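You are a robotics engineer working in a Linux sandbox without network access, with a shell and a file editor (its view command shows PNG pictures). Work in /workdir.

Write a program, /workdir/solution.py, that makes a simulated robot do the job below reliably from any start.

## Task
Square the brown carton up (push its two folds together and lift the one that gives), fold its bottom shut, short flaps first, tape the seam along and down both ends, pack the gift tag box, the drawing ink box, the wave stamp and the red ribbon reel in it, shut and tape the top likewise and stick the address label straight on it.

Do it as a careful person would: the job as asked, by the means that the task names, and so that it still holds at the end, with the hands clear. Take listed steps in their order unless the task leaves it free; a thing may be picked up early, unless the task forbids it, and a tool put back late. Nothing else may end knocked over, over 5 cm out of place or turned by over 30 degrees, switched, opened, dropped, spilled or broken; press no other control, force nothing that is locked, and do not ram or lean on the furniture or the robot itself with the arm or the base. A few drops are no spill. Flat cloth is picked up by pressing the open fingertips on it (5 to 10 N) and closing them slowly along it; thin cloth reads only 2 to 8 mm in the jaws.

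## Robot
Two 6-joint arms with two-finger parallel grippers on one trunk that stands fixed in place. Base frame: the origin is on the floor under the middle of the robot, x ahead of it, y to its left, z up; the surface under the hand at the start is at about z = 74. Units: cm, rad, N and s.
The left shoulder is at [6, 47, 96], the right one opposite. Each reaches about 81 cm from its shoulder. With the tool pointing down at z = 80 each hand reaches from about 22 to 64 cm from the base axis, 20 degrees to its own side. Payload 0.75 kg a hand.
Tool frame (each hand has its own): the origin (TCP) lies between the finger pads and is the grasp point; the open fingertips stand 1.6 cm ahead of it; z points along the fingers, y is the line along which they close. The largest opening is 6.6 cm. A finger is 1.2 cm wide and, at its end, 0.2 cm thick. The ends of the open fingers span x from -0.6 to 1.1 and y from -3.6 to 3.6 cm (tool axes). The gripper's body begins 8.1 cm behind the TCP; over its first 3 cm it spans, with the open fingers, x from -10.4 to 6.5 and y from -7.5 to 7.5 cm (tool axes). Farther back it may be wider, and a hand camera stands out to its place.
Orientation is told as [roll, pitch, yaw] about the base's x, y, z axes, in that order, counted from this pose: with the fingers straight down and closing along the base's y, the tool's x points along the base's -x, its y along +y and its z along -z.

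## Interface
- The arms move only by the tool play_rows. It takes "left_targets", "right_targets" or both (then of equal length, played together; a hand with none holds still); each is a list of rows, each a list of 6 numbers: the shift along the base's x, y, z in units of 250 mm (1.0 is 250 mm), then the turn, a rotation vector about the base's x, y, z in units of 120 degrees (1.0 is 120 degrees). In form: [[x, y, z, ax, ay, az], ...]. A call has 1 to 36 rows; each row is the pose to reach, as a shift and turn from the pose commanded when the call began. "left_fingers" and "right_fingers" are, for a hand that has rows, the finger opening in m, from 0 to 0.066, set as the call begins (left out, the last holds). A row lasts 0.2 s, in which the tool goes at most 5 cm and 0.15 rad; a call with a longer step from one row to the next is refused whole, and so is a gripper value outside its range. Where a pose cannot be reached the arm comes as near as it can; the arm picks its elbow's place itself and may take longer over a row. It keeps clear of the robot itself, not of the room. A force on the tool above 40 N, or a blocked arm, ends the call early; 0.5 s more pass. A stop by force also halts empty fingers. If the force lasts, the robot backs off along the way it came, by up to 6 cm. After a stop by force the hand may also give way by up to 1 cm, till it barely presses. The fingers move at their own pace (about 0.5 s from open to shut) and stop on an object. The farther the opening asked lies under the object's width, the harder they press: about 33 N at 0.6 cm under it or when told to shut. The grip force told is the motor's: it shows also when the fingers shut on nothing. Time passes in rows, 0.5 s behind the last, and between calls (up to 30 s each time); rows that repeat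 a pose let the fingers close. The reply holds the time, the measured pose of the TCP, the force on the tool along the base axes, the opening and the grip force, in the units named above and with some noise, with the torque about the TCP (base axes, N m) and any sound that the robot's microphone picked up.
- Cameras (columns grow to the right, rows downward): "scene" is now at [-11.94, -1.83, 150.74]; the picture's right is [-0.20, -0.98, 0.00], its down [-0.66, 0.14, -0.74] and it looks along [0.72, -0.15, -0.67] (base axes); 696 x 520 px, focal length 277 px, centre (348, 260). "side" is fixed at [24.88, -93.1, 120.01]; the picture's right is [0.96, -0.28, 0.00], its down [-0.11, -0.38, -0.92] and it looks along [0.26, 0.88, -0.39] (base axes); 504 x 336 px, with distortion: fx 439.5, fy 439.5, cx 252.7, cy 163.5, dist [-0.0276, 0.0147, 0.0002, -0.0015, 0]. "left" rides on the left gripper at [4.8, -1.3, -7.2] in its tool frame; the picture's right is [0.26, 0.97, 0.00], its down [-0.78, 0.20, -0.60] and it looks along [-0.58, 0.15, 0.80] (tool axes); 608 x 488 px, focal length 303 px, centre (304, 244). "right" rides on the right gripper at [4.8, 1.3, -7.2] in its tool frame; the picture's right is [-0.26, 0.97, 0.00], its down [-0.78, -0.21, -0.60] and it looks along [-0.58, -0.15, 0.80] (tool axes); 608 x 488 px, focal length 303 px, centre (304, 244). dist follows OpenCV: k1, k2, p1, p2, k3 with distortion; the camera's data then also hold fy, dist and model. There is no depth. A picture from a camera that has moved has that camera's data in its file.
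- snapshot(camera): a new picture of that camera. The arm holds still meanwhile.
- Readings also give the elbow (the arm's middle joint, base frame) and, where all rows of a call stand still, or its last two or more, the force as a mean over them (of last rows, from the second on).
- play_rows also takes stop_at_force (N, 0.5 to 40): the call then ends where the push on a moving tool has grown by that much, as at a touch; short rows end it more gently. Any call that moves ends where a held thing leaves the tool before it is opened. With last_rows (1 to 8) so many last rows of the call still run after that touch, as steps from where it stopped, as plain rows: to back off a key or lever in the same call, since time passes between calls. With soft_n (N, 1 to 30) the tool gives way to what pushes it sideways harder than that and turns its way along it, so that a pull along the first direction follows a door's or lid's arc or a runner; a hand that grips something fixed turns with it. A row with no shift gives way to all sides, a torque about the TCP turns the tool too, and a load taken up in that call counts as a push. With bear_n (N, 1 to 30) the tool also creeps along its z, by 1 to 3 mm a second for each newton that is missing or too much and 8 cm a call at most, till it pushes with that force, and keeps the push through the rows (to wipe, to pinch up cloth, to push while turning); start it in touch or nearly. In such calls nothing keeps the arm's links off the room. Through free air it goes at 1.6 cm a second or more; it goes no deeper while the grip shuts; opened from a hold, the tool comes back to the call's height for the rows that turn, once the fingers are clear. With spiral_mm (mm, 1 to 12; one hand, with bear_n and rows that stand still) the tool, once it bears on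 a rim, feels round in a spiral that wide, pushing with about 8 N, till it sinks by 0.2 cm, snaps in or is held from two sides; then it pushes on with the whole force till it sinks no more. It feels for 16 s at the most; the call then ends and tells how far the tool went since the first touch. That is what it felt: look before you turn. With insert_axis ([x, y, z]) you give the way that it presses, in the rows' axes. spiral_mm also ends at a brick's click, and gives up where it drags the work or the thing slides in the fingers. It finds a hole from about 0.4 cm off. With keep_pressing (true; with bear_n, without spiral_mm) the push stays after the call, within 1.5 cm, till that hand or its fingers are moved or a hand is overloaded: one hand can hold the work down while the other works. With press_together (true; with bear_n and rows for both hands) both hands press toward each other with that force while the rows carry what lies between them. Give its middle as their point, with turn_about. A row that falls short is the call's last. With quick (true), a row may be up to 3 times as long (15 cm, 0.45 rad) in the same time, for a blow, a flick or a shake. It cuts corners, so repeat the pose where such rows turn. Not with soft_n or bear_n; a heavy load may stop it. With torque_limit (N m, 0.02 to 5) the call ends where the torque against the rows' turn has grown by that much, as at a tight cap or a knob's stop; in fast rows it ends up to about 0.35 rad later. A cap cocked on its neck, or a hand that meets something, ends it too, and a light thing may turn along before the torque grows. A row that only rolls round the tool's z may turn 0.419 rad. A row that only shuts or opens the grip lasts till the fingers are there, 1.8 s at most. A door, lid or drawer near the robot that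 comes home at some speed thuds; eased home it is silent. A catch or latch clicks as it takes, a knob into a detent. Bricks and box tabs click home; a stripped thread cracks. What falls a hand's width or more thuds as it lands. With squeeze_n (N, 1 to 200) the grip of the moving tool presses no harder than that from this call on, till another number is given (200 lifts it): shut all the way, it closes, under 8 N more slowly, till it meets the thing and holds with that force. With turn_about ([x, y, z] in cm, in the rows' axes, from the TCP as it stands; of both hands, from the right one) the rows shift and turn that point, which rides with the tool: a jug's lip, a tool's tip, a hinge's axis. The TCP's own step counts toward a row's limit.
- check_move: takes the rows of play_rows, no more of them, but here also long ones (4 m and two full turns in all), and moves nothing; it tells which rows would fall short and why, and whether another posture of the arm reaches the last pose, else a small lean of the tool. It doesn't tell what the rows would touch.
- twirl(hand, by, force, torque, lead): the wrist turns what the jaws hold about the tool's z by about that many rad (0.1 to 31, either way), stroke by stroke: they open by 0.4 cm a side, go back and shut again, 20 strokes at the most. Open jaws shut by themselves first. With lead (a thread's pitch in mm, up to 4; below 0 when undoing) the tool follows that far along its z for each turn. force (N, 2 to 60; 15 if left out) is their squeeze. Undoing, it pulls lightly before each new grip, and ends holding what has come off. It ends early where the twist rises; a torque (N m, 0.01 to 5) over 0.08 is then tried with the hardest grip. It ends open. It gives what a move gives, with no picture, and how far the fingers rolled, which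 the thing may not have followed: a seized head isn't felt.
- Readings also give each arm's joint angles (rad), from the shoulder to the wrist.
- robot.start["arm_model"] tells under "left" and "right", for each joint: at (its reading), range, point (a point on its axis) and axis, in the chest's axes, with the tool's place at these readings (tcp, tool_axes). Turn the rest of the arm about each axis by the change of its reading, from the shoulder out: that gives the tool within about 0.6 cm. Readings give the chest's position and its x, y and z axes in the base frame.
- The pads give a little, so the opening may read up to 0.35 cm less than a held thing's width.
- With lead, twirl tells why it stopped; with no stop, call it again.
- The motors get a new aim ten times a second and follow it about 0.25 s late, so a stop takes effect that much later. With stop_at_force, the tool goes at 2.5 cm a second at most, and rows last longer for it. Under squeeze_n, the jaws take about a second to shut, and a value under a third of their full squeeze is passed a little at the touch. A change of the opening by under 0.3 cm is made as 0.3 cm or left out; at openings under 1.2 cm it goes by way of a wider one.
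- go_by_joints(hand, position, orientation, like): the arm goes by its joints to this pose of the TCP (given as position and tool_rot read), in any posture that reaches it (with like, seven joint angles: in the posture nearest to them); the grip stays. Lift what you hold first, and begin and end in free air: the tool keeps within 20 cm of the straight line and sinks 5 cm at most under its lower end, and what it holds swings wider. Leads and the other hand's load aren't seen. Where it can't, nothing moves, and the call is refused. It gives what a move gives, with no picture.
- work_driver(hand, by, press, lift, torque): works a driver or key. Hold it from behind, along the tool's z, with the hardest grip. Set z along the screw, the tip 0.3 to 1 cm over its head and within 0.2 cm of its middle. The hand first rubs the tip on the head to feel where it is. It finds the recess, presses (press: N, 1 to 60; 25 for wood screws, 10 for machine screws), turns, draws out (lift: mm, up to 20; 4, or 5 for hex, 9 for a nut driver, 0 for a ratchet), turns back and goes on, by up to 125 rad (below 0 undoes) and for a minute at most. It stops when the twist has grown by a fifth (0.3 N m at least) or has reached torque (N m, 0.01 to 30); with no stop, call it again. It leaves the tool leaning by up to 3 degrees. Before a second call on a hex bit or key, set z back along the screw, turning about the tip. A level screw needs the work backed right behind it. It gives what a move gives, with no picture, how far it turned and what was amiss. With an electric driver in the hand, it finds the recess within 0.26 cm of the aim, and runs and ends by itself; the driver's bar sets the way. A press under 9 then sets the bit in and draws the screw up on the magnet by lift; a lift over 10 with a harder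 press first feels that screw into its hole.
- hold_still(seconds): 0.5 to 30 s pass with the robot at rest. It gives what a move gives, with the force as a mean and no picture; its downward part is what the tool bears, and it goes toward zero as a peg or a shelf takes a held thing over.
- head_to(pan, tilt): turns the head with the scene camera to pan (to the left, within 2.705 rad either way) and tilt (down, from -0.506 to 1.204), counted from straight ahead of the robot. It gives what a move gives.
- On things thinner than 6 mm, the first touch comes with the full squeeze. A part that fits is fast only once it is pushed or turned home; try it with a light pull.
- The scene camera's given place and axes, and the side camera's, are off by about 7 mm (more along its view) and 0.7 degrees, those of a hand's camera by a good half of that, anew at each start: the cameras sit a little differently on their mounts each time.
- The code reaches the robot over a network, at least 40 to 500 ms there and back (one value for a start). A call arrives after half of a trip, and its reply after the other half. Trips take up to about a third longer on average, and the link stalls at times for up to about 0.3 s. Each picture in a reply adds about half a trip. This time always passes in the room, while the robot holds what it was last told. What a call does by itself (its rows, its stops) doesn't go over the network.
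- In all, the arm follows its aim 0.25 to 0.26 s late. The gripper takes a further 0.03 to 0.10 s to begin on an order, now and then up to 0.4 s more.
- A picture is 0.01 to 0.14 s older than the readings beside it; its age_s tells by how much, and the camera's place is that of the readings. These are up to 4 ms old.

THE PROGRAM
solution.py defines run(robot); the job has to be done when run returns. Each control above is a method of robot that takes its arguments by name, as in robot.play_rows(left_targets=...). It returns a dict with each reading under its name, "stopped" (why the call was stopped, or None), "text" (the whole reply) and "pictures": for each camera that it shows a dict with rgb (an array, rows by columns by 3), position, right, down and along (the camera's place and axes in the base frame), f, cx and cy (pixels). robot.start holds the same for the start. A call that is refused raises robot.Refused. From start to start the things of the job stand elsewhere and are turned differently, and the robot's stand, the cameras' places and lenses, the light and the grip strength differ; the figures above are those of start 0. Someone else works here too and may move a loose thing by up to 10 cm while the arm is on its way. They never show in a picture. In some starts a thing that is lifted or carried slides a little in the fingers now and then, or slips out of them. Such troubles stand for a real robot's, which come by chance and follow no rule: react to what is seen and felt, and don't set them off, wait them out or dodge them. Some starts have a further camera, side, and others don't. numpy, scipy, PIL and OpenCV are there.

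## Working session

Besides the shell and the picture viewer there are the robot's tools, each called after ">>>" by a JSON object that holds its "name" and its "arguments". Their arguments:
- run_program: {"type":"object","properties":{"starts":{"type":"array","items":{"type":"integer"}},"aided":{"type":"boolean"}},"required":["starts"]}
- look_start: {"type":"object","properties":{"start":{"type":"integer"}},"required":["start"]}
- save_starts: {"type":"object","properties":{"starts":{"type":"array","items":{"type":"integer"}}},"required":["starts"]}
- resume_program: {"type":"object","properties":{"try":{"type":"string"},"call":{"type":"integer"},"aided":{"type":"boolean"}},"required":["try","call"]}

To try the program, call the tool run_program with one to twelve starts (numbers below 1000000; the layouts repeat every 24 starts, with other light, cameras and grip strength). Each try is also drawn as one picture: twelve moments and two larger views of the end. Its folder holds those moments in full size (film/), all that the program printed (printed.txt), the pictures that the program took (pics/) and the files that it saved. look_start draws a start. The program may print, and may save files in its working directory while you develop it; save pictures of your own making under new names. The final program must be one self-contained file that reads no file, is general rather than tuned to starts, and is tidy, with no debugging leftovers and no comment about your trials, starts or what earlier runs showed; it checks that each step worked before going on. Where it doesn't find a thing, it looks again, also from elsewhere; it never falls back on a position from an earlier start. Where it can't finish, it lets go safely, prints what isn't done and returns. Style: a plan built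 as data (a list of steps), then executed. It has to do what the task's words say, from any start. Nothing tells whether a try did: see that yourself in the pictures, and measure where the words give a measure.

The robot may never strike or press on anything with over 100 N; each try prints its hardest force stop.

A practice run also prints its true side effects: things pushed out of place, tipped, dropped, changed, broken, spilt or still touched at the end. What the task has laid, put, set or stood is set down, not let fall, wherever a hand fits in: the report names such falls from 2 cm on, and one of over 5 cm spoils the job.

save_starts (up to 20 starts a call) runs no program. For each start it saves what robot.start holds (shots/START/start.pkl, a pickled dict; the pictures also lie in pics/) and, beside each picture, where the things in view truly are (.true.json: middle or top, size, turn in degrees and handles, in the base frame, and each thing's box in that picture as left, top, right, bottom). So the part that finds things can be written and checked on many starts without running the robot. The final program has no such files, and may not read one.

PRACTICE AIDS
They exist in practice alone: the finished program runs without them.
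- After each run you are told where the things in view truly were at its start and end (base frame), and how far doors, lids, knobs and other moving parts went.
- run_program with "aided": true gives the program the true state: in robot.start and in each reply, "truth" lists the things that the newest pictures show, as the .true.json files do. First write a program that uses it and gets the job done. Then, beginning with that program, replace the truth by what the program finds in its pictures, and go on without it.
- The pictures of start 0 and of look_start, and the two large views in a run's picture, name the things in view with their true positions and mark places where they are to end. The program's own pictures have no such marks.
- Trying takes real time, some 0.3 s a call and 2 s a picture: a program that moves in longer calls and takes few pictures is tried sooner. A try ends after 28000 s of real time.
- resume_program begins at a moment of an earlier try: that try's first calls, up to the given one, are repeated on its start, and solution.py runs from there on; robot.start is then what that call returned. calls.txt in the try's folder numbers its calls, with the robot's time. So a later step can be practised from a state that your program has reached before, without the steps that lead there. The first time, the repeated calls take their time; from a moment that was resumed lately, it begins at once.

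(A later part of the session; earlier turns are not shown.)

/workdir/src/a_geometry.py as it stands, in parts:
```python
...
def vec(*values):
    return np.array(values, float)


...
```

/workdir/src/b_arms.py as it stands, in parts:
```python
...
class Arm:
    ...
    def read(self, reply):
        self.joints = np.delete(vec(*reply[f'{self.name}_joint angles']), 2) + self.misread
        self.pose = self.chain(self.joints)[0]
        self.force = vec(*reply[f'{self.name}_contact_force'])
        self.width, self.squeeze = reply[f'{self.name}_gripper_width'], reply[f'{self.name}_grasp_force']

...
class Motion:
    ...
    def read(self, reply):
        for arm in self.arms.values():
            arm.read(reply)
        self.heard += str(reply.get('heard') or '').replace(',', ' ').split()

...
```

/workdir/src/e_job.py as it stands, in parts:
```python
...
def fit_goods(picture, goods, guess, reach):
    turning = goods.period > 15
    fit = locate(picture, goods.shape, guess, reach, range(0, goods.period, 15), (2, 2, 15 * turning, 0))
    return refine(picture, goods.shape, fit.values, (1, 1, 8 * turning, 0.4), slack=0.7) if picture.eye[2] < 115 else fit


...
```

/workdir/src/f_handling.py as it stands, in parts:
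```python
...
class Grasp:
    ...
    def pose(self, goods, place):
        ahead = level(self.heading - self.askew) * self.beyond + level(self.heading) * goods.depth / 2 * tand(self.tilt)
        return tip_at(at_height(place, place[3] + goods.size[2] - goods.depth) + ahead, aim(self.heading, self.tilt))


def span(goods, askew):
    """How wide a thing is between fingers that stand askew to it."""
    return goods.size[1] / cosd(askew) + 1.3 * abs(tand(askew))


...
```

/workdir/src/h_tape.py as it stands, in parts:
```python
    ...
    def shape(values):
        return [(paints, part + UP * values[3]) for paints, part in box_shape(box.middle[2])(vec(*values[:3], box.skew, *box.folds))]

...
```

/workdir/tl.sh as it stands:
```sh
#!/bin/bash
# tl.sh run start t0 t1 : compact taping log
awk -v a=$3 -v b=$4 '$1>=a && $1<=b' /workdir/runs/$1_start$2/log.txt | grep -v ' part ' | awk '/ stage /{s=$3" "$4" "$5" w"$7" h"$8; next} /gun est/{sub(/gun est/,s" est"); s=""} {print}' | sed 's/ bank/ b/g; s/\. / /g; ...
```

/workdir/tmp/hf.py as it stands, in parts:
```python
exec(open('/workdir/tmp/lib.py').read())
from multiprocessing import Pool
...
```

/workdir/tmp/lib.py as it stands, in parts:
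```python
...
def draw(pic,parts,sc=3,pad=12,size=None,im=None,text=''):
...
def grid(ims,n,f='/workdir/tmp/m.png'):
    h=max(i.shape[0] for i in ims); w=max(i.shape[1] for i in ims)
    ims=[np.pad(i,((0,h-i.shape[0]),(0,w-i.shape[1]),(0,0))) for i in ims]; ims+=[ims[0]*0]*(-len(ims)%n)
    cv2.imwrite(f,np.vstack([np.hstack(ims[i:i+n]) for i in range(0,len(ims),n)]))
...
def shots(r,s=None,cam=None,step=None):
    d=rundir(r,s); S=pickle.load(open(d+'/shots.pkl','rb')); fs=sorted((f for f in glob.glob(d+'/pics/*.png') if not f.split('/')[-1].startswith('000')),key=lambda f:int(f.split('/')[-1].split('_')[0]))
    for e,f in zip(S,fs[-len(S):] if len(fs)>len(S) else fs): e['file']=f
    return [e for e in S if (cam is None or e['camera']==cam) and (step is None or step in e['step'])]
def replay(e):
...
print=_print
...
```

```bash
cd /workdir; sed -n '1,/^def gun_way/p' src/f_handling.py
```

```text
# ---------------------------------------------------------------- taking and setting down

GUN_GRIP, GUN_CENTRE = vec(4.5, 0, -0.5), vec(9.4, 1.8, 0)
GUN_HULL = np.vstack([cuboid((-6.5, 24.7), (-4.4, 1), (-2.9, 2.9)), drum(12.6, 2.5, 5.3, (-2.9, 2.9), 8)])
GUN_WEIGHT = 4.4
GRASP_CHOICES = ({}, dict(tilts=(-8, 8, 30, 42, 47), beyonds=(-1.8, 1.8)),
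                 dict(tilts=(0, 15, 30, 42, 47), askews=(-32, -24, -14, 14, 24, 32), beyonds=(-1.2, 0, 1.2)))
WORKING_GRIPS, CARRYING_GRIPS = ((42, 180), (47, 180), (36, 180)), ((42, 180), (15, 0), (5, 0))


def hand_points(width):
    fingers = [(x, side * y, TIP - d) for d in np.arange(0, 8.2, 1.35) for side in (1, -1)
               for x in (-0.35 - 0.15 * d, 0.85 + 0.25 * d) for y in (width / 2, width / 2 + 0.2 + 0.4 * d)]
    return np.vstack([fingers, cuboid((-2.2, 2.2), np.linspace(-8, 8, 7), (-7,)), cuboid((4, 6.5), (-3, 0, 3), (-7, -9))])


def obstacles(job, but=None):
    """Upright blocks around what stands on the table: (x, y, yaw), half length, half width, top."""
    blocks = [(goods.place[:3], *(vec(*goods.size[:2]) / 2 * (0.9 if goods.is_round else 1)), TABLE + goods.size[2])
              for goods in job.goods if goods is not but and goods.place is not None]
    blocks += [(job.label[:3], 5.7, 4.0, LABEL_HEIGHT + 0.4), (job.label[:3] + level(job.label[2]) * 3.1, 6.6, 6.1, LABEL_HEIGHT + 0.4)]
    if job.gun is not None:
        blocks.append((job.gun + level(job.gun[2]) * 9 + level(job.gun[2] + 90) * 1.7, 15.7, 6.2, TABLE + 5.8))
    if job.tube is not None:
        blocks.append((job.tube[:3] + level(job.tube[2] - 90) * 7, 12.3, 17.2, TABLE + 1))
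    if job.box is not None:
        blocks.append((vec(*job.box.middle[:2], job.box.heading), LENGTH / 2 + 1, WIDTH / 2 + 2, job.floor - 2))
    return blocks


def clearance(points, blocks):
    least = 9.0
    for (x, y, yaw), half_length, half_width, top in blocks:
        local = (points - vec(x, y, top)) @ yawed(yaw)
        beyond = np.column_stack([abs(local[:, :2]) - (half_length, half_width), local[:, 2]])
        least = min(least, (np.linalg.norm(beyond.clip(0), axis=1) + beyond.max(1).clip(None, 0)).min())
    return least


@dataclass(frozen=True)
class Grasp:
    """askew: how far the hand is turned from the thing's length; beyond: how far beyond its middle the fingertips take it."""
    heading: float
    tilt: float
    askew: float = 0.0
    beyond: float = 0.0

    def pose(self, goods, place):
        ahead = level(self.heading - self.askew) * self.beyond + level(self.heading) * goods.depth / 2 * tand(self.tilt)
        return tip_at(at_height(place, place[3] + goods.size[2] - goods.depth) + ahead, aim(self.heading, self.tilt))


def span(goods, askew):
    """How wide a thing is between fingers that stand askew to it."""
    return goods.size[1] / cosd(askew) + 1.3 * abs(tand(askew))


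def opening_for(goods, askew=0):
    return min(WIDEST, span(goods, askew) + 1.9)


def merit(job, hand, goods, place, grasp):
    """How well a hand can come down around a thing; below 0 if it cannot."""
    pose = grasp.pose(goods, place)
    overhang = abs(grasp.beyond) + goods.size[1] / 2 * abs(tand(grasp.askew)) - goods.size[0] / 2
    room, joints = job.arms[hand].posture_for([shifted(pose, UP * 7), pose])
    if room < 0.04 or span(goods, grasp.askew) > WIDEST - 0.8 or overhang > -0.7:
        return -9.0
    points = pose[0] + hand_points(opening_for(goods, grasp.askew)) @ pose[1].T
    clear = min(clearance(points + UP * rise, obstacles(job, goods)) for rise in (0, 2.5, 5))
    awkward = abs(grasp.tilt - 20) * 0.004 + abs(grasp.askew) * 0.015 + abs(grasp.beyond) * 0.05
    return min(clear - 0.2, 1.0) + min(room, 0.3) * (clear > 0.2) * (joints[4] > 0) - awkward


def best_grasp(job, hand, goods, place, tilts=(20, 8, 30, 42), askews=(0,), beyonds=(0,)):
    """(merit, grasp) of the best way to take a thing."""
    outward = heading_of(place[:3] - job.arms[hand].shoulder)
    grasps = [Grasp(wrap(place[2] + turn + askew), tilt, askew, beyond)
              for turn, tilt, askew, beyond in itertools.product(range(0, 360, goods.period), tilts, askews, beyonds)]
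    return max(((merit(job, hand, goods, place, grasp) - abs(wrap(grasp.heading - outward)) * 0.001, grasp)
                for grasp in grasps if abs(wrap(grasp.heading - outward)) < 125), key=lambda option: option[0])


def without_carton(job, picture):
    """The picture with the carton left out, which is as brown as the stamp."""
    box = job.box
    picture.hide(tube_shape(job.tube) if box is None else box_shape(box.middle[2])(vec(*box.middle[:2], box.heading, box.skew, *box.folds)))
    return picture


def search_goods(job, goods):
    """Look on the table for a thing that is not where it was; it may have tumbled.  False if it is not to be seen."""
    goods.place = None
    taken = obstacles(job)
    for picture in (without_carton(job, picture) for picture in views(job)):
        fits = [(fit_goods(picture, replace(goods, lie=lie), vec(48, y, 0, TABLE), 22), lie) for lie in range(len(goods.lies)) for y in (5, -25, -55, -85)]
        fits = [(fit, lie) for fit, lie in fits if fit.good and fit.edges > 0.65 and clearance(at_height(fit.values, TABLE - 2)[None], taken) > 0]
        log('search', goods.name, *[(lie, np.round(fit.values[:3]).tolist(), round(fit.edges * 100), round(fit.fill * 100)) for fit, lie in fits])
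        if fits:
            fit, goods.lie = max(fits, key=lambda option: option[0].edges + 0.3 * option[0].fill)
            goods.place = np.append(fit.values[:3], TABLE)
            return True
    return False


def know_place(job, goods):
    if goods.place is None and not search_goods(job, goods):
        raise Trouble(f'the {goods.name} is not to be seen')


def look_closely(job, hand, goods):
    """Where the hand's camera sees a thing, or None; if it does not lie as was thought, the other ways are tried."""
    picture = without_carton(job, job.look(hand))
    for reach in (2, 13):
        fit = fit_goods(picture, goods, goods.place, reach)
        if fit.good and fit.edges > 0.75:
            return fit.values
    fits = [fit_goods(picture, replace(goods, lie=lie), goods.place, 13) for lie in range(len(goods.lies))]
    lie = max(range(len(fits)), key=lambda lie: fits[lie].good * (fits[lie].edges + 0.15 * (lie == goods.lie)))
    log('lies', goods.name, lie, [(round(fit.edges * 100), round(fit.fill * 100)) for fit in fits])
    if not fits[lie].good:
        return None
    goods.lie = lie
    return fits[lie].values


def close_in(job, hand, goods, grasp):
    """Bring the open fingers around a thing by the hand's camera; returns the grasp as it then is, or None if the thing is elsewhere."""
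    planned, lie = goods.place, goods.lie
    for first in (True, False):
        place = None if first else find_goods(job.look(hand), goods, goods.place, 3)
        if place is None and (place := look_closely(job, hand, goods)) is None:
            log('lost', goods.name, first)
            goods.place = None
            return None
        goods.place = np.append(place[:3], TABLE)
        turn = 0 if goods.period == 15 else wrap(place[2] + grasp.askew - grasp.heading, goods.period)
        log(goods.name, hand, round(grasp.heading), grasp.tilt, grasp.askew, 'moved', place[:2] - planned[:2], round(turn), 'z', place[3] - 74, 'err', ti(goods.name) and place[:2] - ti(goods.name)[0][:2])
        if norm(place[:2] - planned[:2]) > 4 or abs(turn) > 12 or goods.lie != lie:
            return None
        grasp, place[3] = replace(grasp, heading=grasp.heading + turn), TABLE + np.clip(place[3] - TABLE, -0.4, 0.6)
        pose = grasp.pose(goods, place)
        job.move({hand: shifted(pose, UP * (goods.depth + 1.3))}, speed=8)
        job.settle(hand, within=0.15)
    return grasp if job.descend(hand, pose) else None


def pick(job, hand, goods, **choices):
    """Take a thing from the table; False if this hand cannot get at it."""
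    arm = job.arms[hand]
    for _ in range(5):
        know_place(job, goods)
        worth, grasp = best_grasp(job, hand, goods, goods.place, **choices)
        if worth < -1:
            return False
        pose = grasp.pose(goods, goods.place)
        job.travel({hand: [shifted(pose, UP * 9 - level(grasp.heading) * (6 - grasp.tilt / 10)), pose]}, job.floor, {hand: opening_for(goods, grasp.askew)})
        grasp = close_in(job, hand, goods, grasp)
        if grasp is None:
            continue
        job.grip(hand, 0, 6, squeeze_n=16)
        log('   width', arm.width)
        if not goods.size[1] - 0.65 < arm.width < span(goods, grasp.askew) + 0.35:
            raise Trouble(f'the {goods.name} is not rightly in the fingers ({arm.width} cm)')
        corners = goods.shape(vec(*goods.place[:2], grasp.heading - grasp.askew, TABLE))[0][1]
        arm.load = (corners - arm.pose[0]) @ arm.pose[1]
        job.held[hand], goods.place = (goods, grasp), None
        job.shift(hand, UP * 2.5, speed=6)
        return True
    raise Trouble(f'the {goods.name} does not stay where it is seen')


def check_hold(job, hand):
    if job.arms[hand].width < job.held[hand][0].size[1] - 1:
        raise Slipped(f'the {job.held[hand][0].name} has slipped')


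def put(job, hand, place):
    """Set what a hand holds down on the table."""
    goods, grasp = job.held[hand]
    pose = replace(grasp, heading=place[2] + grasp.askew).pose(goods, place)
    job.travel({hand: [shifted(pose, UP * 2), pose]}, job.floor)
    check_hold(job, hand)
    job.settle(hand, within=0.4)
    job.move({hand: shifted(pose, -UP * 0.15)}, speed=4, hold=1)
    job.arms[hand].load, job.held[hand], goods.place = None, None, place
    job.grip(hand, opening_for(goods, grasp.askew), 3)
    job.shift(hand, UP * (goods.depth + 2), speed=8)


def room_for(job, goods, place):
    body = placed(cuboid(*(np.linspace(-size / 2, size / 2, 4) for size in goods.size[:2]), (-2,)), place, TABLE)
    return min(clearance(body, obstacles(job, goods)), body[:, 0].min() - job.edge)


def drag(job, ways, force):
    """Press with the fingertips at the first pose of each way and drag what is under them along it."""
    job.press({hand: way[0] for hand, way in ways.items()}, force)
    job.move({hand: way[1:] for hand, way in ways.items()}, speed=6, hold=2)
    job.move({hand: shifted(way[-1], UP * 2.5) for hand, way in ways.items()}, speed=8, push=dict.fromkeys(ways, NONE))


def raking_way(goods, place, by, axes):
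    """The fingertips on top of a thing, a little behind its middle so that it does not tip."""
    top = at_height(place, TABLE + goods.size[2] + 0.4) - unit(by) * 1.1 - unit(at_height(axes[:, 2], 0)) * 0.3
    return [tip_at(top + by * share, axes) for share in (0, 0.5, 1)]


def plan_rake(job, goods):
    """The hand, its axes and the shift that bring a thing best within reach."""
    place, options = goods.place, []
    for by in (level(heading) * distance for distance in (5, 8, 12) for heading in range(90, 271, 20)):
        target = place + np.append(by, 0)
        on_table = target[1] <= max(place[1], job.label[1] + 2)
        if not on_table or room_for(job, goods, target) < 0.5 or room_for(job, goods, (place + target) / 2) < -0.5:
            continue
        worth = max(best_grasp(job, hand, goods, target)[0] for hand in HANDS) + 0.5 * abs(unit(by) @ level(place[2]))
        for hand, tilt, turn in itertools.product(HANDS, (28, 38, 46), (0, -25, 25)):
            axes = aim(heading_of(place[:3] - job.arms[hand].shoulder) + turn, tilt)
            way = raking_way(goods, place, by, axes)
            clear = min(clearance(tcp + hand_points(0) @ axes.T, obstacles(job, goods)) for tcp, _ in way)
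            if clear > 0.3 and job.arms[hand].posture_for([shifted(way[0], UP * 6)] + way)[0] > 0.04:
                options.append((worth + min(clear, 1.5) * 0.3 - norm(by) * 0.01 - tilt * 0.003, hand, axes, by))
    if not options:
        raise Trouble(f'no hand can get at the {goods.name}')
    return max(options, key=lambda option: option[0])[1:]


def rake(job, goods):
    """Slide a thing that no hand can take to where one can."""
    hand, axes, by = plan_rake(job, goods)
    planned = goods.place
    way = raking_way(goods, planned, by, axes)
    job.park(OTHER[hand])
    job.travel({hand: [shifted(way[0], UP * 7 - unit(at_height(axes[:, 2], 0)) * 3)] + way}, job.floor, {hand: 5})
    job.settle(hand)
    place = look_closely(job, hand, goods)
    log('rake', goods.name, hand, planned, place, by, ti(goods.name))
    goods.place = None if place is None else np.append(place[:3], TABLE)
    if place is None or norm(place[:2] - planned[:2]) > 4:
        return
    way = raking_way(goods, place, by, axes)
    job.move({hand: shifted(way[0], UP * 2)}, speed=8, fingers={hand: 0})
    job.settle(hand)
    drag(job, {hand: way}, 5)
    goods.place[:2] += by[:2]


def free_place(job, hand, spots):
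    """Of these spots, the first one with room for what a hand holds and where the right hand can take it again."""
    goods, grasp = job.held[hand]
    options = []
    for rank, (x, y) in enumerate(spots):
        outward = heading_of(vec(x, y, 0) - job.arms[hand].shoulder)
        for turn in (0, -35, 35):
            place = vec(x, y, outward + turn, TABLE)
            worth = min(room_for(job, goods, place) - 0.5, merit(job, hand, goods, place, replace(grasp, heading=place[2] + grasp.askew)))
            if worth > 0 and hand == 'left':
                worth = min(worth, best_grasp(job, 'right', goods, place, (20, 30))[0])
            if worth > 0.9:
                return place
            options.append((worth, -rank, turn, place))
    worth, _, _, place = max(options, key=lambda option: option[:3])
    if worth < -0.5:
        raise Trouble(f'there is no room for the {goods.name}')
    return place


def is_aside(job, goods):
    return goods.place is not None and goods.place[1] < -66


def shelf_spots(job):
    return [(job.edge + x, y) for x, y in ((7, -90), (19, -89), (7, -78), (19, -77), (8, -100), (28, -78))]


def set_down(job, hand):
    """The right hand sets what it holds aside; the left one sets it in the middle, for the right one to take."""
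    middle = [(job.edge + x, y) for y in (1, 4, -2, 12) for x in (8, 12, 5, 16, 20)]
    put(job, hand, free_place(job, hand, middle if hand == 'left' else shelf_spots(job)))


def move_one(job, hands, waiting):
    """Move the one of these goods that is best to take; False if none of the hands can take any."""
    for choices in GRASP_CHOICES if 'left' in hands else GRASP_CHOICES[:1]:
        options = [(best_grasp(job, hand, goods, goods.place, **choices)[0], hand, goods) for hand in hands for goods in waiting]
        worth, hand, goods = max(options, key=lambda o: o[0] + 2 * (o[1] == 'right' and o[0] > 0.3))
        if worth > 0.3:
            job.park(OTHER[hand])
            if pick(job, hand, goods, **choices):
                set_down(job, hand)
            return True
    if 'left' in hands:
        rake(job, goods)
    return 'left' in hands


def move_aside(job, hands):
    """Carry the goods out of the carton's way to the right."""
    for _ in range(16):
        for goods in job.goods:
            know_place(job, goods)
        waiting = [goods for goods in job.goods if not is_aside(job, goods)]
        if not waiting or not move_one(job, hands, waiting):
            return
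    raise Trouble('the goods are still in the way')


def gun_way(place, grip):
```

```bash
cd /workdir; cat tmp/lib.py | head -70; ls runs/094_start12/pics | sed -n 1,60p | tr '\n' ' '; sed -n '/^class Goods/,/^def gun_shape/p' src/d_things.py; grep -n "^GOODS" -A10 src/d_things.py
```

```text
import glob,json,pickle,time,sys
for f in sorted(glob.glob('/workdir/src/*.py')): exec(compile(open(f).read(),f,'exec'))
np.set_printoptions(precision=2,suppress=True,linewidth=170)
def load(png):
    j=json.load(open(png[:-4]+'.json')); j['rgb']=cv2.imread(png)[...,::-1]; return j
def truth(s):
    T={}
    for f in glob.glob(f'/workdir/shots/{s}/pics/*.true.json'):
        t=json.load(open(f))
        for e in (t if isinstance(t,list) else t.get('things',t)): T[e['name']]=e
    return T
def draw(pic,parts,sc=3,pad=12,size=None,im=None,text=''):
    px=np.vstack([pic.project(p) for _,p in parts]); lo=np.floor(px.min(0)-pad).astype(int); hi=np.ceil(px.max(0)+pad).astype(int)
    if size:
        m=(lo+hi)//2; r=int((hi-lo).max()/2); lo=m-r; hi=m+r; sc=size/(2*r)
    src=(pic.rgb if im is None else np.dstack([im*255]*3))[...,::-1]
    M=np.float32([[sc,0,(-lo[0])*sc],[0,sc,(-lo[1])*sc]]); o=cv2.warpAffine(np.ascontiguousarray(src),M,(size,size) if size else tuple(((hi-lo)*sc).astype(int)),flags=cv2.INTER_CUBIC)
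    o=(255*(o.clip(0,255)/255)**.75).astype(np.uint8)
    for n,rows in outline_samples(pic,parts).items():
        P=px[rows[:,0].astype(int)]*(1-rows[:,2:3])+px[rows[:,1].astype(int)]*rows[:,2:3]
        for p in P: cv2.circle(o,tuple(((p-lo)*sc).round().astype(int).tolist()),0 if size and size<200 else 1,(255,0,255),-1)
    cv2.putText(o,text,(2,11),0,.38,(0,255,255),1)
    return o
def grid(ims,n,f='/workdir/tmp/m.png'):
    h=max(i.shape[0] for i in ims); w=max(i.shape[1] for i in ims)
    ims=[np.pad(i,((0,h-i.shape[0]),(0,w-i.shape[1]),(0,0))) for i in ims]; ims+=[ims[0]*0]*(-len(ims)%n)
    cv2.imwrite(f,np.vstack([np.hstack(ims[i:i+n]) for i in range(0,len(ims),n)]))
exec(open('/workdir/dev/harness.py').read())
def rundir(r,s=None):
    L=sorted(glob.glob('/workdir/runs/%s_start%s'%('*' if r=='l' else '%03d'%int(r),'*' if s is None else s)))
    return L[-1]
def shots(r,s=None,cam=None,step=None):
    d=rundir(r,s); S=pickle.load(open(d+'/shots.pkl','rb')); fs=sorted((f for f in glob.glob(d+'/pics/*.png') if not f.split('/')[-1].startswith('000')),key=lambda f:int(f.split('/')[-1].split('_')[0]))
    for e,f in zip(S,fs[-len(S):] if len(fs)>len(S) else fs): e['file']=f
    return [e for e in S if (cam is None or e['camera']==cam) and (step is None or step in e['step'])]
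def replay(e):
    class Rb:
        def snapshot(s,camera):
            return dict(e.get('reply',{}),pictures={camera:dict(e['raw'],rgb=cv2.imread(e['file'])[...,::-1])})
    job=object.__new__(Job); job.__dict__.update(thaw(e['job'])); job.left,job.right=job.arms['left'],job.arms['right']; job.robot=Rb()
    if 'scene' not in job.mounts:
        job.mounts=dict.fromkeys(('scene',*HANDS),np.zeros(6))
        for a in job.arms.values(): a.misread=np.zeros(6)
    return job,job.look(e['camera'])
print=_print
def tc(*a,**k): pass
def log(*a): print(*[np.round(x,1) if isinstance(x,(float,np.ndarray)) else x for x in a])
np.set_printoptions(precision=2)
000_left.json 000_left.png 000_right.json 000_right.png 000_scene.json 000_scene.png 000_side.json 000_side.png 007_scene.json 007_scene.png 008_scene.json 008_scene.png 011_left.json 011_left.png 015_left.json 015_left.png 018_left.json 018_left.png 022_left.json 022_left.png 027_right.json 027_right.png 030_right.json 030_right.png 034_right.json 034_right.png 037_right.json 037_right.png 042_scene.json 042_scene.png 045_right.json 045_right.png 064_right.json 064_right.png 070_right.json 070_right.png 095_right.json 095_right.png 100_right.json 100_right.png 101_right.json 101_right.png 105_scene.json 105_scene.png 107_right.json 107_right.png 113_right.json 113_right.png 114_right.json 114_right.png 118_scene.json 118_scene.png 120_right.json 120_right.png 126_right.json 126_right.png 127_right.json 127_right.png 131_scene.json 131_scene.png class Goods:
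    """A thing to pack.  lies: (length, width, height) and paints for each way that it can lie, the usual one first.
    place: x, y, heading of its length and height of its foot, or None while it is not known to be on the table."""
    name: str
    lies: tuple
    is_round: bool = False
    lie: int = 0
    place: np.ndarray = None

    @property
    def size(self):
        return self.lies[self.lie][0]

    @property
    def period(self):
        """The least turn after which it looks the same."""
        return 180 if self.size[0] != self.size[1] else 15 if self.is_round else 90

    @property
    def depth(self):
        """How far below its top the fingertips take it."""
        return min(2.4, self.size[2] * 0.64)

    def shape(self, values):
        """Parameters: the place."""
        a, b, c = self.size
        if not self.is_round:
            body = cuboid((-a / 2, a / 2), (-b / 2, b / 2), (0, c))
        else:
            body = drum(0, 0, a / 2, (0, c)) if a == b else drum(0, c / 2, a / 2, (-b / 2, b / 2))[:, [0, 2, 1]]
        return [(self.lies[self.lie][1], placed(body, values, values[3]))]


GOODS = (Goods('gift tag box', (((9.0, 5.2, 3.0), 'teal white'), ((9.0, 3.0, 5.2), 'teal white'), ((5.2, 3.0, 9.0), 'teal white'))),
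         Goods('drawing ink box', (((4.2, 4.2, 5.5), 'yellow navy'), ((5.5, 4.2, 4.2), 'yellow navy'))),
         Goods('wave stamp', (((6.4, 4.0, 2.7), 'cream card'), ((6.4, 2.7, 4.0), 'card rubber cream'), ((4.0, 2.7, 6.4), 'card rubber cream'),
                              ((6.4, 4.0, 2.7), 'rubber card cream'))),
         Goods('red ribbon reel', (((5.2, 5.2, 2.4), 'red white'), ((5.2, 2.4, 5.2), 'red white')), is_round=True))


def placed(points, values, z=0.0):
    return points @ yawed(values[2]).T + vec(values[0], values[1], z)


def label_shape(values):
    """Parameters: x, y, heading of the long side, height."""
    return [('white', placed(cuboid((-5.7, 5.7), (-3.8, 3.8), (0,)), values, values[3]))]


GUN_PARTS = [('blue', cuboid((-6.55, 6.55), (-1.05, 1.05), (-1.4, 1.4))), ('tape blue', drum(12.45, 2.7, 5.3, (-2.5, 2.5))),
             ('blue navy', drum(12.45, 2.7, 3.6, (2.5,)))]
GUN_MIDDLE = TABLE + 2.9


def gun_shape(values):
43:GOODS = (Goods('gift tag box', (((9.0, 5.2, 3.0), 'teal white'), ((9.0, 3.0, 5.2), 'teal white'), ((5.2, 3.0, 9.0), 'teal white'))),
44-         Goods('drawing ink box', (((4.2, 4.2, 5.5), 'yellow navy'), ((5.5, 4.2, 4.2), 'yellow navy'))),
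45-         Goods('wave stamp', (((6.4, 4.0, 2.7), 'cream card'), ((6.4, 2.7, 4.0), 'card rubber cream'), ((4.0, 2.7, 6.4), 'card rubber cream'),
46-                              ((6.4, 4.0, 2.7), 'rubber card cream'))),
47-         Goods('red ribbon reel', (((5.2, 5.2, 2.4), 'red white'), ((5.2, 2.4, 5.2), 'red white')), is_round=True))
48-
49-
50-def placed(points, values, z=0.0):
51-    return points @ yawed(values[2]).T + vec(values[0], values[1], z)
52-
53-
```

```bash
cd /workdir; cat > tmp/v94.py <<'E'
exec(open('/workdir/tmp/lib.py').read())
S=shots(94,12); ims=[]
for e in S:
    n=int(e['file'].split('/')[-1][:3])
    if n in (95,100,105):
        job,pic=replay(e); g=job.goods[0]
        print(n,g.place,job.right.pose[0],pic.eye,job.right.span(job.right.pose))
        true=vec(33.9,15.4,96,74)
        ims.append(draw(pic,g.shape(true),size=420,pad=70,text=f'{n} true'))
        fit=fit_goods(pic,g,true,2); print(fit)
        ims.append(draw(pic,g.shape(fit.values),size=420,pad=70,text=f'{n} fit'))
grid(ims[:4],4)
E
python3 tmp/v94.py
```

```text
95 [34.53 15.77 97.69 74.  ] [34.49 13.87 85.61] [34.33  5.21 88.36] 56.63194596588566
Fit(values=array([34.71, 18.08, 94.66, 73.58]), edges=np.float64(0.8793103448275862), fill=0.87803715467453, shown=0.464)
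100 [34.71 18.09 94.6  74.  ] [34.6  17.68 78.98] [33.81  9.09 81.76] 59.31737771615263
Fit(values=array([ 33.56,  14.34, 274.3 ,  74.  ]), edges=np.float64(0.5862068965517241), fill=0.8941312432289124, shown=0.11553784860557768)
105 None [ 34.06 -52.02 102.94] [-13.52  -2.17 150.38] 35.045257504330024
Fit(values=array([34.48, 15.73, 96.2 , 74.  ]), edges=1.0, fill=0.695989727973938, shown=0.8117647058823529)
```

View /workdir/tmp/m.png

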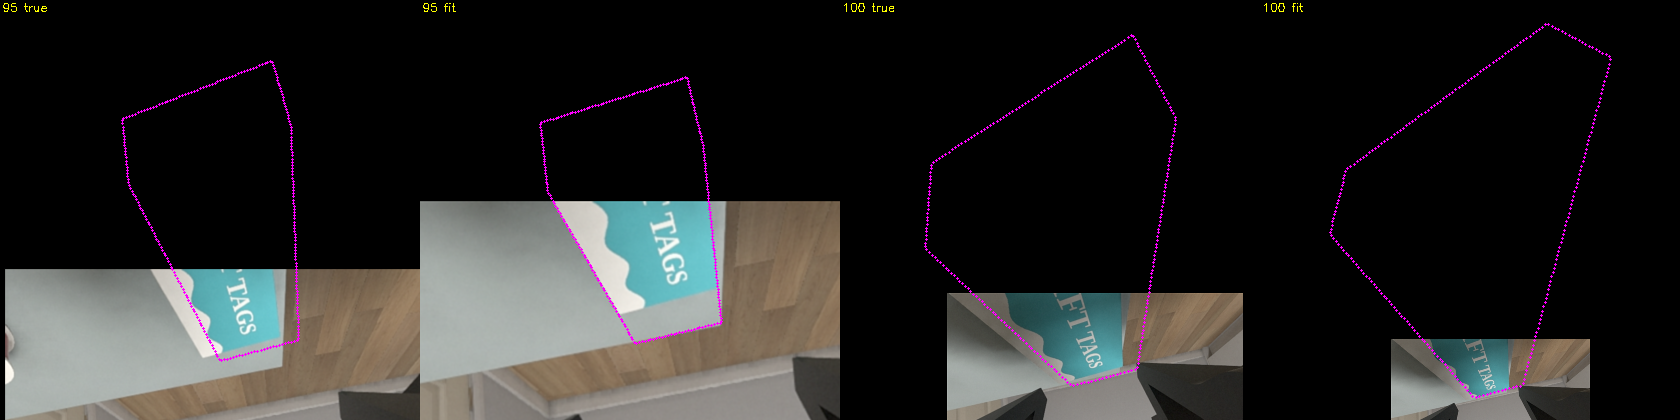

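```bash
cd /workdir; ./tl.sh 094 18 530 720 170 | head -70; echo; ./tl.sh 094 99 690 760 170 | head -24; awk '$1>=924 && $1<=1170' runs/094_start99/log.txt | cut -c1-170 | head -60
```

```text
533 box [42.8 -9.2 -30.7 0.1 51.5 53 83 88] 1.0 0.9 1.0
533 TRUE c [42.7 -9.5 86.1] ex -30.5  th 90 bb51 fb51 lb87 rb87
533 flaps (-25, 70) (-3, 75) (27, 87) (51, 96) (72, 91)
533 #366 fold the far long bottom flap
533 box [42.8 -9.2 -30.7 -0 51.5 53.3 82 88] 1.0 0.9 1.0
533 TRUE c [42.7 -9.5 86.1] ex -30.5  th 90 bb51 fb51 lb87 rb87
541 gun (42, 180) [42 -63 0] [42.2 -63.5 1]
549 span 53.4
553 STOP stopped in row 9 (right hand): the held thing left the tool; the commanded pose is now the measured one
553 TROUBLE in tape the bottom : stopped in row 9 (right hand): the held thing left the tool; the commanded pose is now the measured one ['tape_seam:2188', 'travel:481', 
563 gun (42, 180) [49.7 -57.5 51] None
576 gun (42, 180) [45.1 -69.2 27.2] [44.8 -69.2 28.1]
579 STOP stopped in row 4 (right hand): the force on the tool passed its limit at 43 N (the readings are from after the stop); th
579 TROUBLE in tape the bottom : stopped in row 4 (right hand): the force on the tool passed its limit at 43 N (the readings are from after the stop); the commanded pose 
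590 gun (42, 180) [44.8 -69.2 28.1] [44.9 -69 27.6]
593 STOP stopped in row 4 (right hand): the force on the tool passed its limit at 40 N (the readings are from after the stop); th
593 TROUBLE in tape the bottom : stopped in row 4 (right hand): the force on the tool passed its limit at 40 N (the readings are from after the stop); the commanded pose 
603 gun (42, 180) [44.9 -69 27.6] [45.5 -68.7 27.4]
631 box [42.8 -9.2 -30.7 -0.2 51.5 53.3 81.3 88] 1.0 0.9 1.0
631 TRUE c [42.7 -9.5 86.1] ex -30.5  th 90 bb51 fb51 lb87 rb87
639 gun (42, 180) [42 -63 0] [41.7 -62.7 0.6]
645 span 53.4
660 held 0.6 [-0.7 0.2 20.5]
660 box [42.8 -9.3 -30.9 -0.9 93.6 94.8 89.7 90] 1.0 0.9 0.7
660 TRUE c [42.6 -9.6 86.1] ex -30.7  th 90 bb90 fb90 lb90 rb90
660 raised? 0 51.8 88.6 100.0
660 raised? 1 52.1 82.2 100.0
664  est [14.7 0.7 2.2] b -4 TRUE [14.7 0.6 1.9] b -4 yaw 1 lean 11 F [-3 -3 -6] 0.7 -3.4
665  est [14.9 0.2 2.1] b 0 TRUE [14.9 0.3 1.9] b -1 yaw -1 lean 11 F [-5 -7 -8] -0.1 0.2
665 firmness 1.6 21.9
668 15 -3 4 w2.2 h0 est [15 0.2 -2.8] b -1 TRUE [15 0.4 -3] b -1 yaw -1 lean 4 F [1 0 -1] -0.0 -0.2
670 14.5 -6 0 w2.2 h0 est [14.5 0.2 -6] b -1 TRUE [14.5 0.2 -6.2] b -1 yaw 0 lean -1 F [-1 -2 -3] 0.0 -0.0
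672 11.6 -6 0 w2.4 h0 est [9 0 -6.5] b 1 TRUE [11.5 0.3 -7.3] b 0 yaw -1 lean 4 F [12 8 -3] 0.1 1.8
674 11.6 -4 3 w2.4 h0 est [8.9 0 -4.6] b 1 TRUE [11.5 0.7 -5.3] b -1 yaw -1 lean 7 F [10 6 -4] 0.0 1.2
676 11.6 -2 6 w2.4 h1 est [8.8 0.4 -2.1] b 0 TRUE [11.5 1.1 -2.6] b -2 yaw 2 lean 10 F [10 7 -3] 0.0 1.0
676 firmness 1.8 22.5
678 15 -3 4 w2.2 h1 est [15 0.7 -2.2] b -3 TRUE [15.1 1.4 -2.8] b -5 yaw -2 lean 4 F [-5 -6 -6] -0.1 -2.1
680 heard snap
680 14.5 -6 0 w2.2 h2 est [14.3 -0.6 -6.2] b -1 TRUE [14.3 0 -6.7] b -2 yaw -3 lean -1 F [-4 -4 -5] 0.1 -0.5
682 11.6 -6 0 w2.4 h2 est [8.8 -0.3 -6.2] b 2 TRUE [11.5 -0.1 -7.4] b 0 yaw 2 lean 4 F [12 8 -3] 0.1 2.0
684 11.6 -4 3 w2.4 h0 est [8.4 -0.1 -4.3] b 2 TRUE [11.6 0.6 -5.4] b -1 yaw 3 lean 8 F [10 7 -4] 0.1 1.9
686 11.6 -2 6 w2.4 h1 est [8.3 0.3 -2.2] b 1 TRUE [11.5 1.2 -3.2] b -2 yaw 2 lean 11 F [9 6 -4] 0.1 1.1
686 firmness 1.8 21.6
688 15 -3 4 w2.2 h1 est [15.1 0.9 -2.2] b -4 TRUE [15.4 1.1 -3.2] b -5 yaw 4 lean 4 F [-4 -5 -5] -0.1 -3.1
690 heard snap
690 14.5 -6 0 w2.2 h2 est [14.4 -0.6 -5.7] b -2 TRUE [14.7 0.1 -6.7] b -3 yaw -2 lean 0 F [-5 -6 -6] 0.1 -0.7
693 11.6 -6 0 w2.4 h2 est [8.8 -0.5 -6.4] b 1 TRUE [11.4 -0.4 -7.9] b 0 yaw 4 lean 4 F [11 7 -5] 0.1 1.8
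694 11.6 -4 3 w2.4 h0 est [8.5 -0.1 -4.4] b 2 TRUE [11.4 0.6 -5.9] b -1 yaw 2 lean 8 F [11 7 -3] 0.1 1.8
696 11.6 -2 6 w2.4 h1 est [8.4 0.2 -2.4] b 1 TRUE [11.7 1.2 -3.7] b -2 yaw 3 lean 11 F [11 6 -4] 0.0 0.9
696 TROUBLE in tape the bottom : the tape does not stick ['tape_seam:2191', 'start_tape:2123']
711 heard snap

690  est [14.7 0.3 2.1] b -4 TRUE [14.9 0.5 1] b -4 yaw 2 lean 11 F [-3 -6 -7] 0.9 -3.2
691  est [14.8 0.2 2.2] b 0 TRUE [14.9 0.4 1.2] b -1 yaw 0 lean 12 F [-4 -5 -8] -0.1 0.5
691 firmness 1.1 32.2
694 15 -3 4 w2.2 h0 est [14.9 0.4 -2.5] b -1 TRUE [14.8 0.7 -3.6] b -2 yaw -1 lean 3 F [1 -1 -2] 0.1 -0.4
697 14.5 -6 0 w2.2 h0 est [14.3 0.3 -6.1] b -1 TRUE [14.4 0.1 -7] b -1 yaw 1 lean -1 F [-2 -2 -4] 0.0 -0.6
699 11.6 -6 0 w2.2 h0 est [10.3 -0.2 -6.5] b 0 TRUE [11.5 -0.2 -7.7] b 0 yaw 2 lean 1 F [11 7 -4] 0.0 0.5
702 11.6 -4 3 w2.2 h0 est [10.3 -0 -4.5] b 0 TRUE [11.7 0.5 -5.7] b -1 yaw -2 lean 5 F [8 4 -5] -0.1 0.4
704 11.6 -2 6 w2.2 h1 est [10.2 0.2 -2] b 0 TRUE [11.4 0.7 -3.2] b -1 yaw 1 lean 7 F [6 2 -7] 0.0 0.5
704 firmness 1.5 31.7
706 15 -3 4 w2.2 h1 est [15.1 0.3 -2.3] b -2 TRUE [15.4 0.2 -3.4] b -2 yaw 1 lean 4 F [-5 -6 -6] -0.0 -1.0
709 heard snap
709 14.5 -6 0 w2.2 h2 est [14.4 -0.2 -5.6] b -1 TRUE [14.6 -0.2 -6.8] b -1 yaw 0 lean 0 F [-1 -0 -4] 0.0 0.1
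711 11.6 -6 0 w2.3 h2 est [9.4 0 -6.5] b 0 TRUE [11.5 0.6 -8.1] b -1 yaw -1 lean 3 F [11 6 -4] 0.0 0.8
713 11.6 -4 3 w2.3 h0 est [9.4 0.1 -4.3] b 0 TRUE [11.5 0.9 -5.9] b -2 yaw -1 lean 6 F [11 7 -5] -0.0 0.5
716 11.6 -2 6 w2.3 h1 est [9.3 -0.2 -2.4] b 0 TRUE [11.6 0.7 -3.9] b -2 yaw -2 lean 9 F [7 1 -7] 0.0 0.3
716 firmness 1.8 32.2
718 15 -3 4 w2.2 h1 est [15.1 0.4 -2.2] b -2 TRUE [15.3 0.6 -3.5] b -3 yaw -1 lean 4 F [-5 -6 -6] -0.0 -1.5
720 heard snap
720 14.5 -6 0 w2.2 h2 est [14.4 -0.4 -6] b 0 TRUE [14.7 -0.2 -7.3] b -1 yaw -3 lean 0 F [-4 -4 -6] 0.0 -0.2
723 11.6 -6 0 w2.3 h2 est [9.2 -0.1 -6.2] b 0 TRUE [11.3 0.3 -8.1] b -1 yaw 0 lean 2 F [12 7 -4] 0.1 1.0
725 11.6 -4 3 w2.3 h0 est [9.1 -0 -4.6] b 1 TRUE [11.6 0.5 -6.4] b -1 yaw 1 lean 6 F [12 4 -6] 0.0 0.6
728 11.6 -2 6 w2.3 h1 est [9.1 0.2 -2.2] b 0 TRUE [11.3 1 -3.9] b -2 yaw 1 lean 8 F [8 1 -8] -0.1 0.4
728 TROUBLE in tape the bottom : the tape does not stick ['tape_seam:2191', 'start_tape:2123']
743 heard snap
924 reds 6.8 5.5 4.7
924 #588 check the bottom tape
928 box [42.4 -9.7 -31.6 0.6 89.9 87.9 84.4 90.] 1.0 0.9 1.0
928 TRUE c [42.5 -9.7 86.1] ex -31.6 ez [0.0, 0.0, -1.0] th 89 bb91 fb90 lb94 rb95
940 squeezed L [46.5 -2.1 85.1] d [0.2 -0. 0.1] F [-2. 7. 2.] w 0.0 R [38. -17.2 84.5] d [0.2 0.1 -0.1] F [-4. -5. 1.] w 6.6
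944 slid L [44.3 -5.9 84.8] d [0.6 0.2 0.2] F [2. 4. 2.] w 0.0 R [43. -23.8 84.6] d [-0.1 0.1 0.] F [-4. -4. 3.] w 6.6
953 box [43.7 -15. -3.3 -0.3 90.5 90.2 80.6 90.] 0.9 0.9 1.0
953 TRUE c [43.7 -14.9 86.1] ex -3.8 ez [0.0, -0.0, -1.0] th 89 bb90 fb90 lb92 rb93
964 squeezed L [44.3 -6. 83.4] d [0.3 0.1 0.2] F [-3. 13. 2.] w 0.0 R [43.5 -23.9 83.2] d [0.3 -0.1 0.] F [-3. -11. 2.] w 4.0
966 risen (np.float64(-0.1), 93, 94) (np.float64(0.0), 92, 93) (np.float64(0.1), 91, 93) (np.float64(9.5), 44, 70)
966 TRUE c [43.6 -14.9 86.2] ex -4.8 ez [-0.0, -0.01, -1.0] th 89 bb90 fb90 lb92 rb93
978 box [43.6 -14.9 -3.8 -0.2 90.9 90.4 76.8 90.] 0.9 0.9 1.0
978 TRUE c [43.6 -15. 86.1] ex -4.2 ez [0.0, -0.0, -1.0] th 89 bb90 fb90 lb92 rb92
992 squeezed L [44.3 -6.1 83.1] d [0.3 -0.1 -0.1] F [-2. 17. 3.] w 0.0 R [43.3 -24. 83.2] d [0.2 -0.2 0.] F [-4. -13. 2.] w 4.0
994 risen (np.float64(4.3), 59, 93) (np.float64(4.5), 60, 93) (np.float64(4.7), 65, 93) (np.float64(5.0), 60, 93)
994 TRUE c [43.5 -14.7 91.1] ex -5.3 ez [-0.02, -0.14, -0.99] th 89 bb90 fb90 lb91 rb92
1016 box [39. -15.1 -3.3 0.8 -1. 0.7 1.3 -2.7] 0.9 0.9 0.8
1016 TRUE c [39.1 -15.1 86.1] ex -3.7 ez [-0.0, -0.0, -1.0] th 89 bb90 fb90 lb90 rb90
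1016 blues -57 -56 -57 -58 -60 -60 -61 -63 -63 -63
1016 TROUBLE in turn the carton over : the carton has not turned over ['turn_over:2340']
1020 box [38.8 -15.1 -3.4 -0.6 86.6 88.1 90. 90.] 0.9 0.9 0.7
1020 TRUE c [39.1 -15.1 86.1] ex -3.7 ez [-0.0, -0.0, -1.0] th 89 bb90 fb90 lb90 rb90
1032 squeezed L [39.4 -6.2 84.8] d [0.4 0.1 0.2] F [-2. 7. 1.] w 0.0 R [38.6 -24.1 84.6] d [0.4 -0.2 0.] F [-2. -5. 2.] w 6.6
1036 slid L [43.9 -6. 84.9] d [0.2 0.1 0.3] F [-4. 8. 3.] w 0.0 R [43.2 -24. 84.7] d [0.2 -0.1 0.1] F [-3. -5. 2.] w 6.6
1044 box [38.8 -14.7 -3.4 -1.1 85.7 87.2 90. 90.] 0.9 0.9 0.7
1044 TRUE c [39.1 -14.7 86.1] ex -3.7 ez [-0.0, -0.0, -1.0] th 89 bb90 fb90 lb90 rb90
1056 squeezed L [39.4 -5.8 84.7] d [0.3 0.1 0.1] F [-2. 9. 2.] w 0.0 R [38.6 -23.7 84.5] d [0.3 -0.2 -0.] F [-2. -7. 1.] w 6.6
1059 slid L [44.2 -6. 84.9] d [0.4 0.2 0.3] F [-4. 12. 2.] w 0.0 R [43.2 -23.9 84.5] d [0.1 -0. -0.] F [-4. -8. 2.] w 6.6
1068 box [38.9 -14.7 -3. -1. 85.6 87.5 90. 90.] 0.9 0.9 0.7
1068 TRUE c [39.2 -14.7 86.1] ex -3.4 ez [-0.0, -0.0, -1.0] th 89 bb90 fb90 lb90 rb90
1080 squeezed L [39.5 -5.8 84.8] d [0.4 0. 0.2] F [-1. 11. 2.] w 0.0 R [38.7 -23.7 84.5] d [0.4 -0.1 -0.] F [-2. -10. 2.] w 6.6
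1083 slid L [43.9 -6.1 84.8] d [0.1 0. 0.2] F [-3. 13. 2.] w 0.0 R [43.2 -24. 84.5] d [0.1 -0.1 -0.1] F [-5. -9. 2.] w 6.6
1092 box [38.9 -14.8 -2.8 -0.8 85.5 88. 90. 90.] 0.9 0.9 0.7
1092 TRUE c [39.3 -14.8 86.1] ex -3.1 ez [0.0, -0.0, -1.0] th 89 bb90 fb90 lb90 rb90
1105 squeezed L [39.5 -5.9 84.7] d [0.4 0.1 0.1] F [-3. 13. 2.] w 0.0 R [38.9 -23.8 84.5] d [0.4 -0.1 -0.1] F [-2. -11. 1.] w 6.6
1108 slid L [44. -6. 84.6] d [0.3 0.2 0.] F [-4. 12. 3.] w 0.0 R [43.2 -23.9 84.7] d [0.2 -0. 0.1] F [-3. -10. 1.] w 6.6
1117 box [38.9 -14.7 -2.6 -1. 85.1 88. 90. 90.] 0.9 0.9 0.8
1117 TRUE c [39.2 -14.7 86.1] ex -2.8 ez [-0.0, -0.0, -1.0] th 89 bb90 fb90 lb90 rb90
1128 squeezed L [39.5 -5.9 84.9] d [0.4 -0. 0.3] F [-1. 14. 2.] w 0.0 R [38.8 -23.7 84.7] d [0.3 -0.1 0.1] F [-2. -12. 2.] w 6.6
1132 slid L [44. -6. 84.9] d [0.2 0.1 0.3] F [-3. 15. 3.] w 0.0 R [43.1 -23.9 84.5] d [0.1 -0. -0.1] F [-3. -11. 2.] w 6.6
1140 box [38.8 -14.9 -2.4 -1.7 83.8 87.8 86.7 90.] 1.0 0.9 0.8
1140 TRUE c [39.2 -14.8 86.1] ex -2.8 ez [-0.0, -0.0, -1.0] th 89 bb90 fb90 lb90 rb90
1153 squeezed L [39.1 -5.9 84.8] d [0.1 0.1 0.2] F [-2. 16. 3.] w 0.0 R [38.6 -23.8 84.5] d [0.2 -0. -0.] F [-3. -12. 1.] w 6.6
1157 slid L [43.8 -5.9 84.8] d [0.1 0.2 0.2] F [-4. 16. 3.] w 0.0 R [43.2 -23.9 84.5] d [0.1 0. -0.] F [-4. -11. 2.] w 6.6
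1160 TROUBLE in turn the carton over : the carton does not come into place ['turn_over:2330', 'lift_box:2312', 'slide_box:2294']
```

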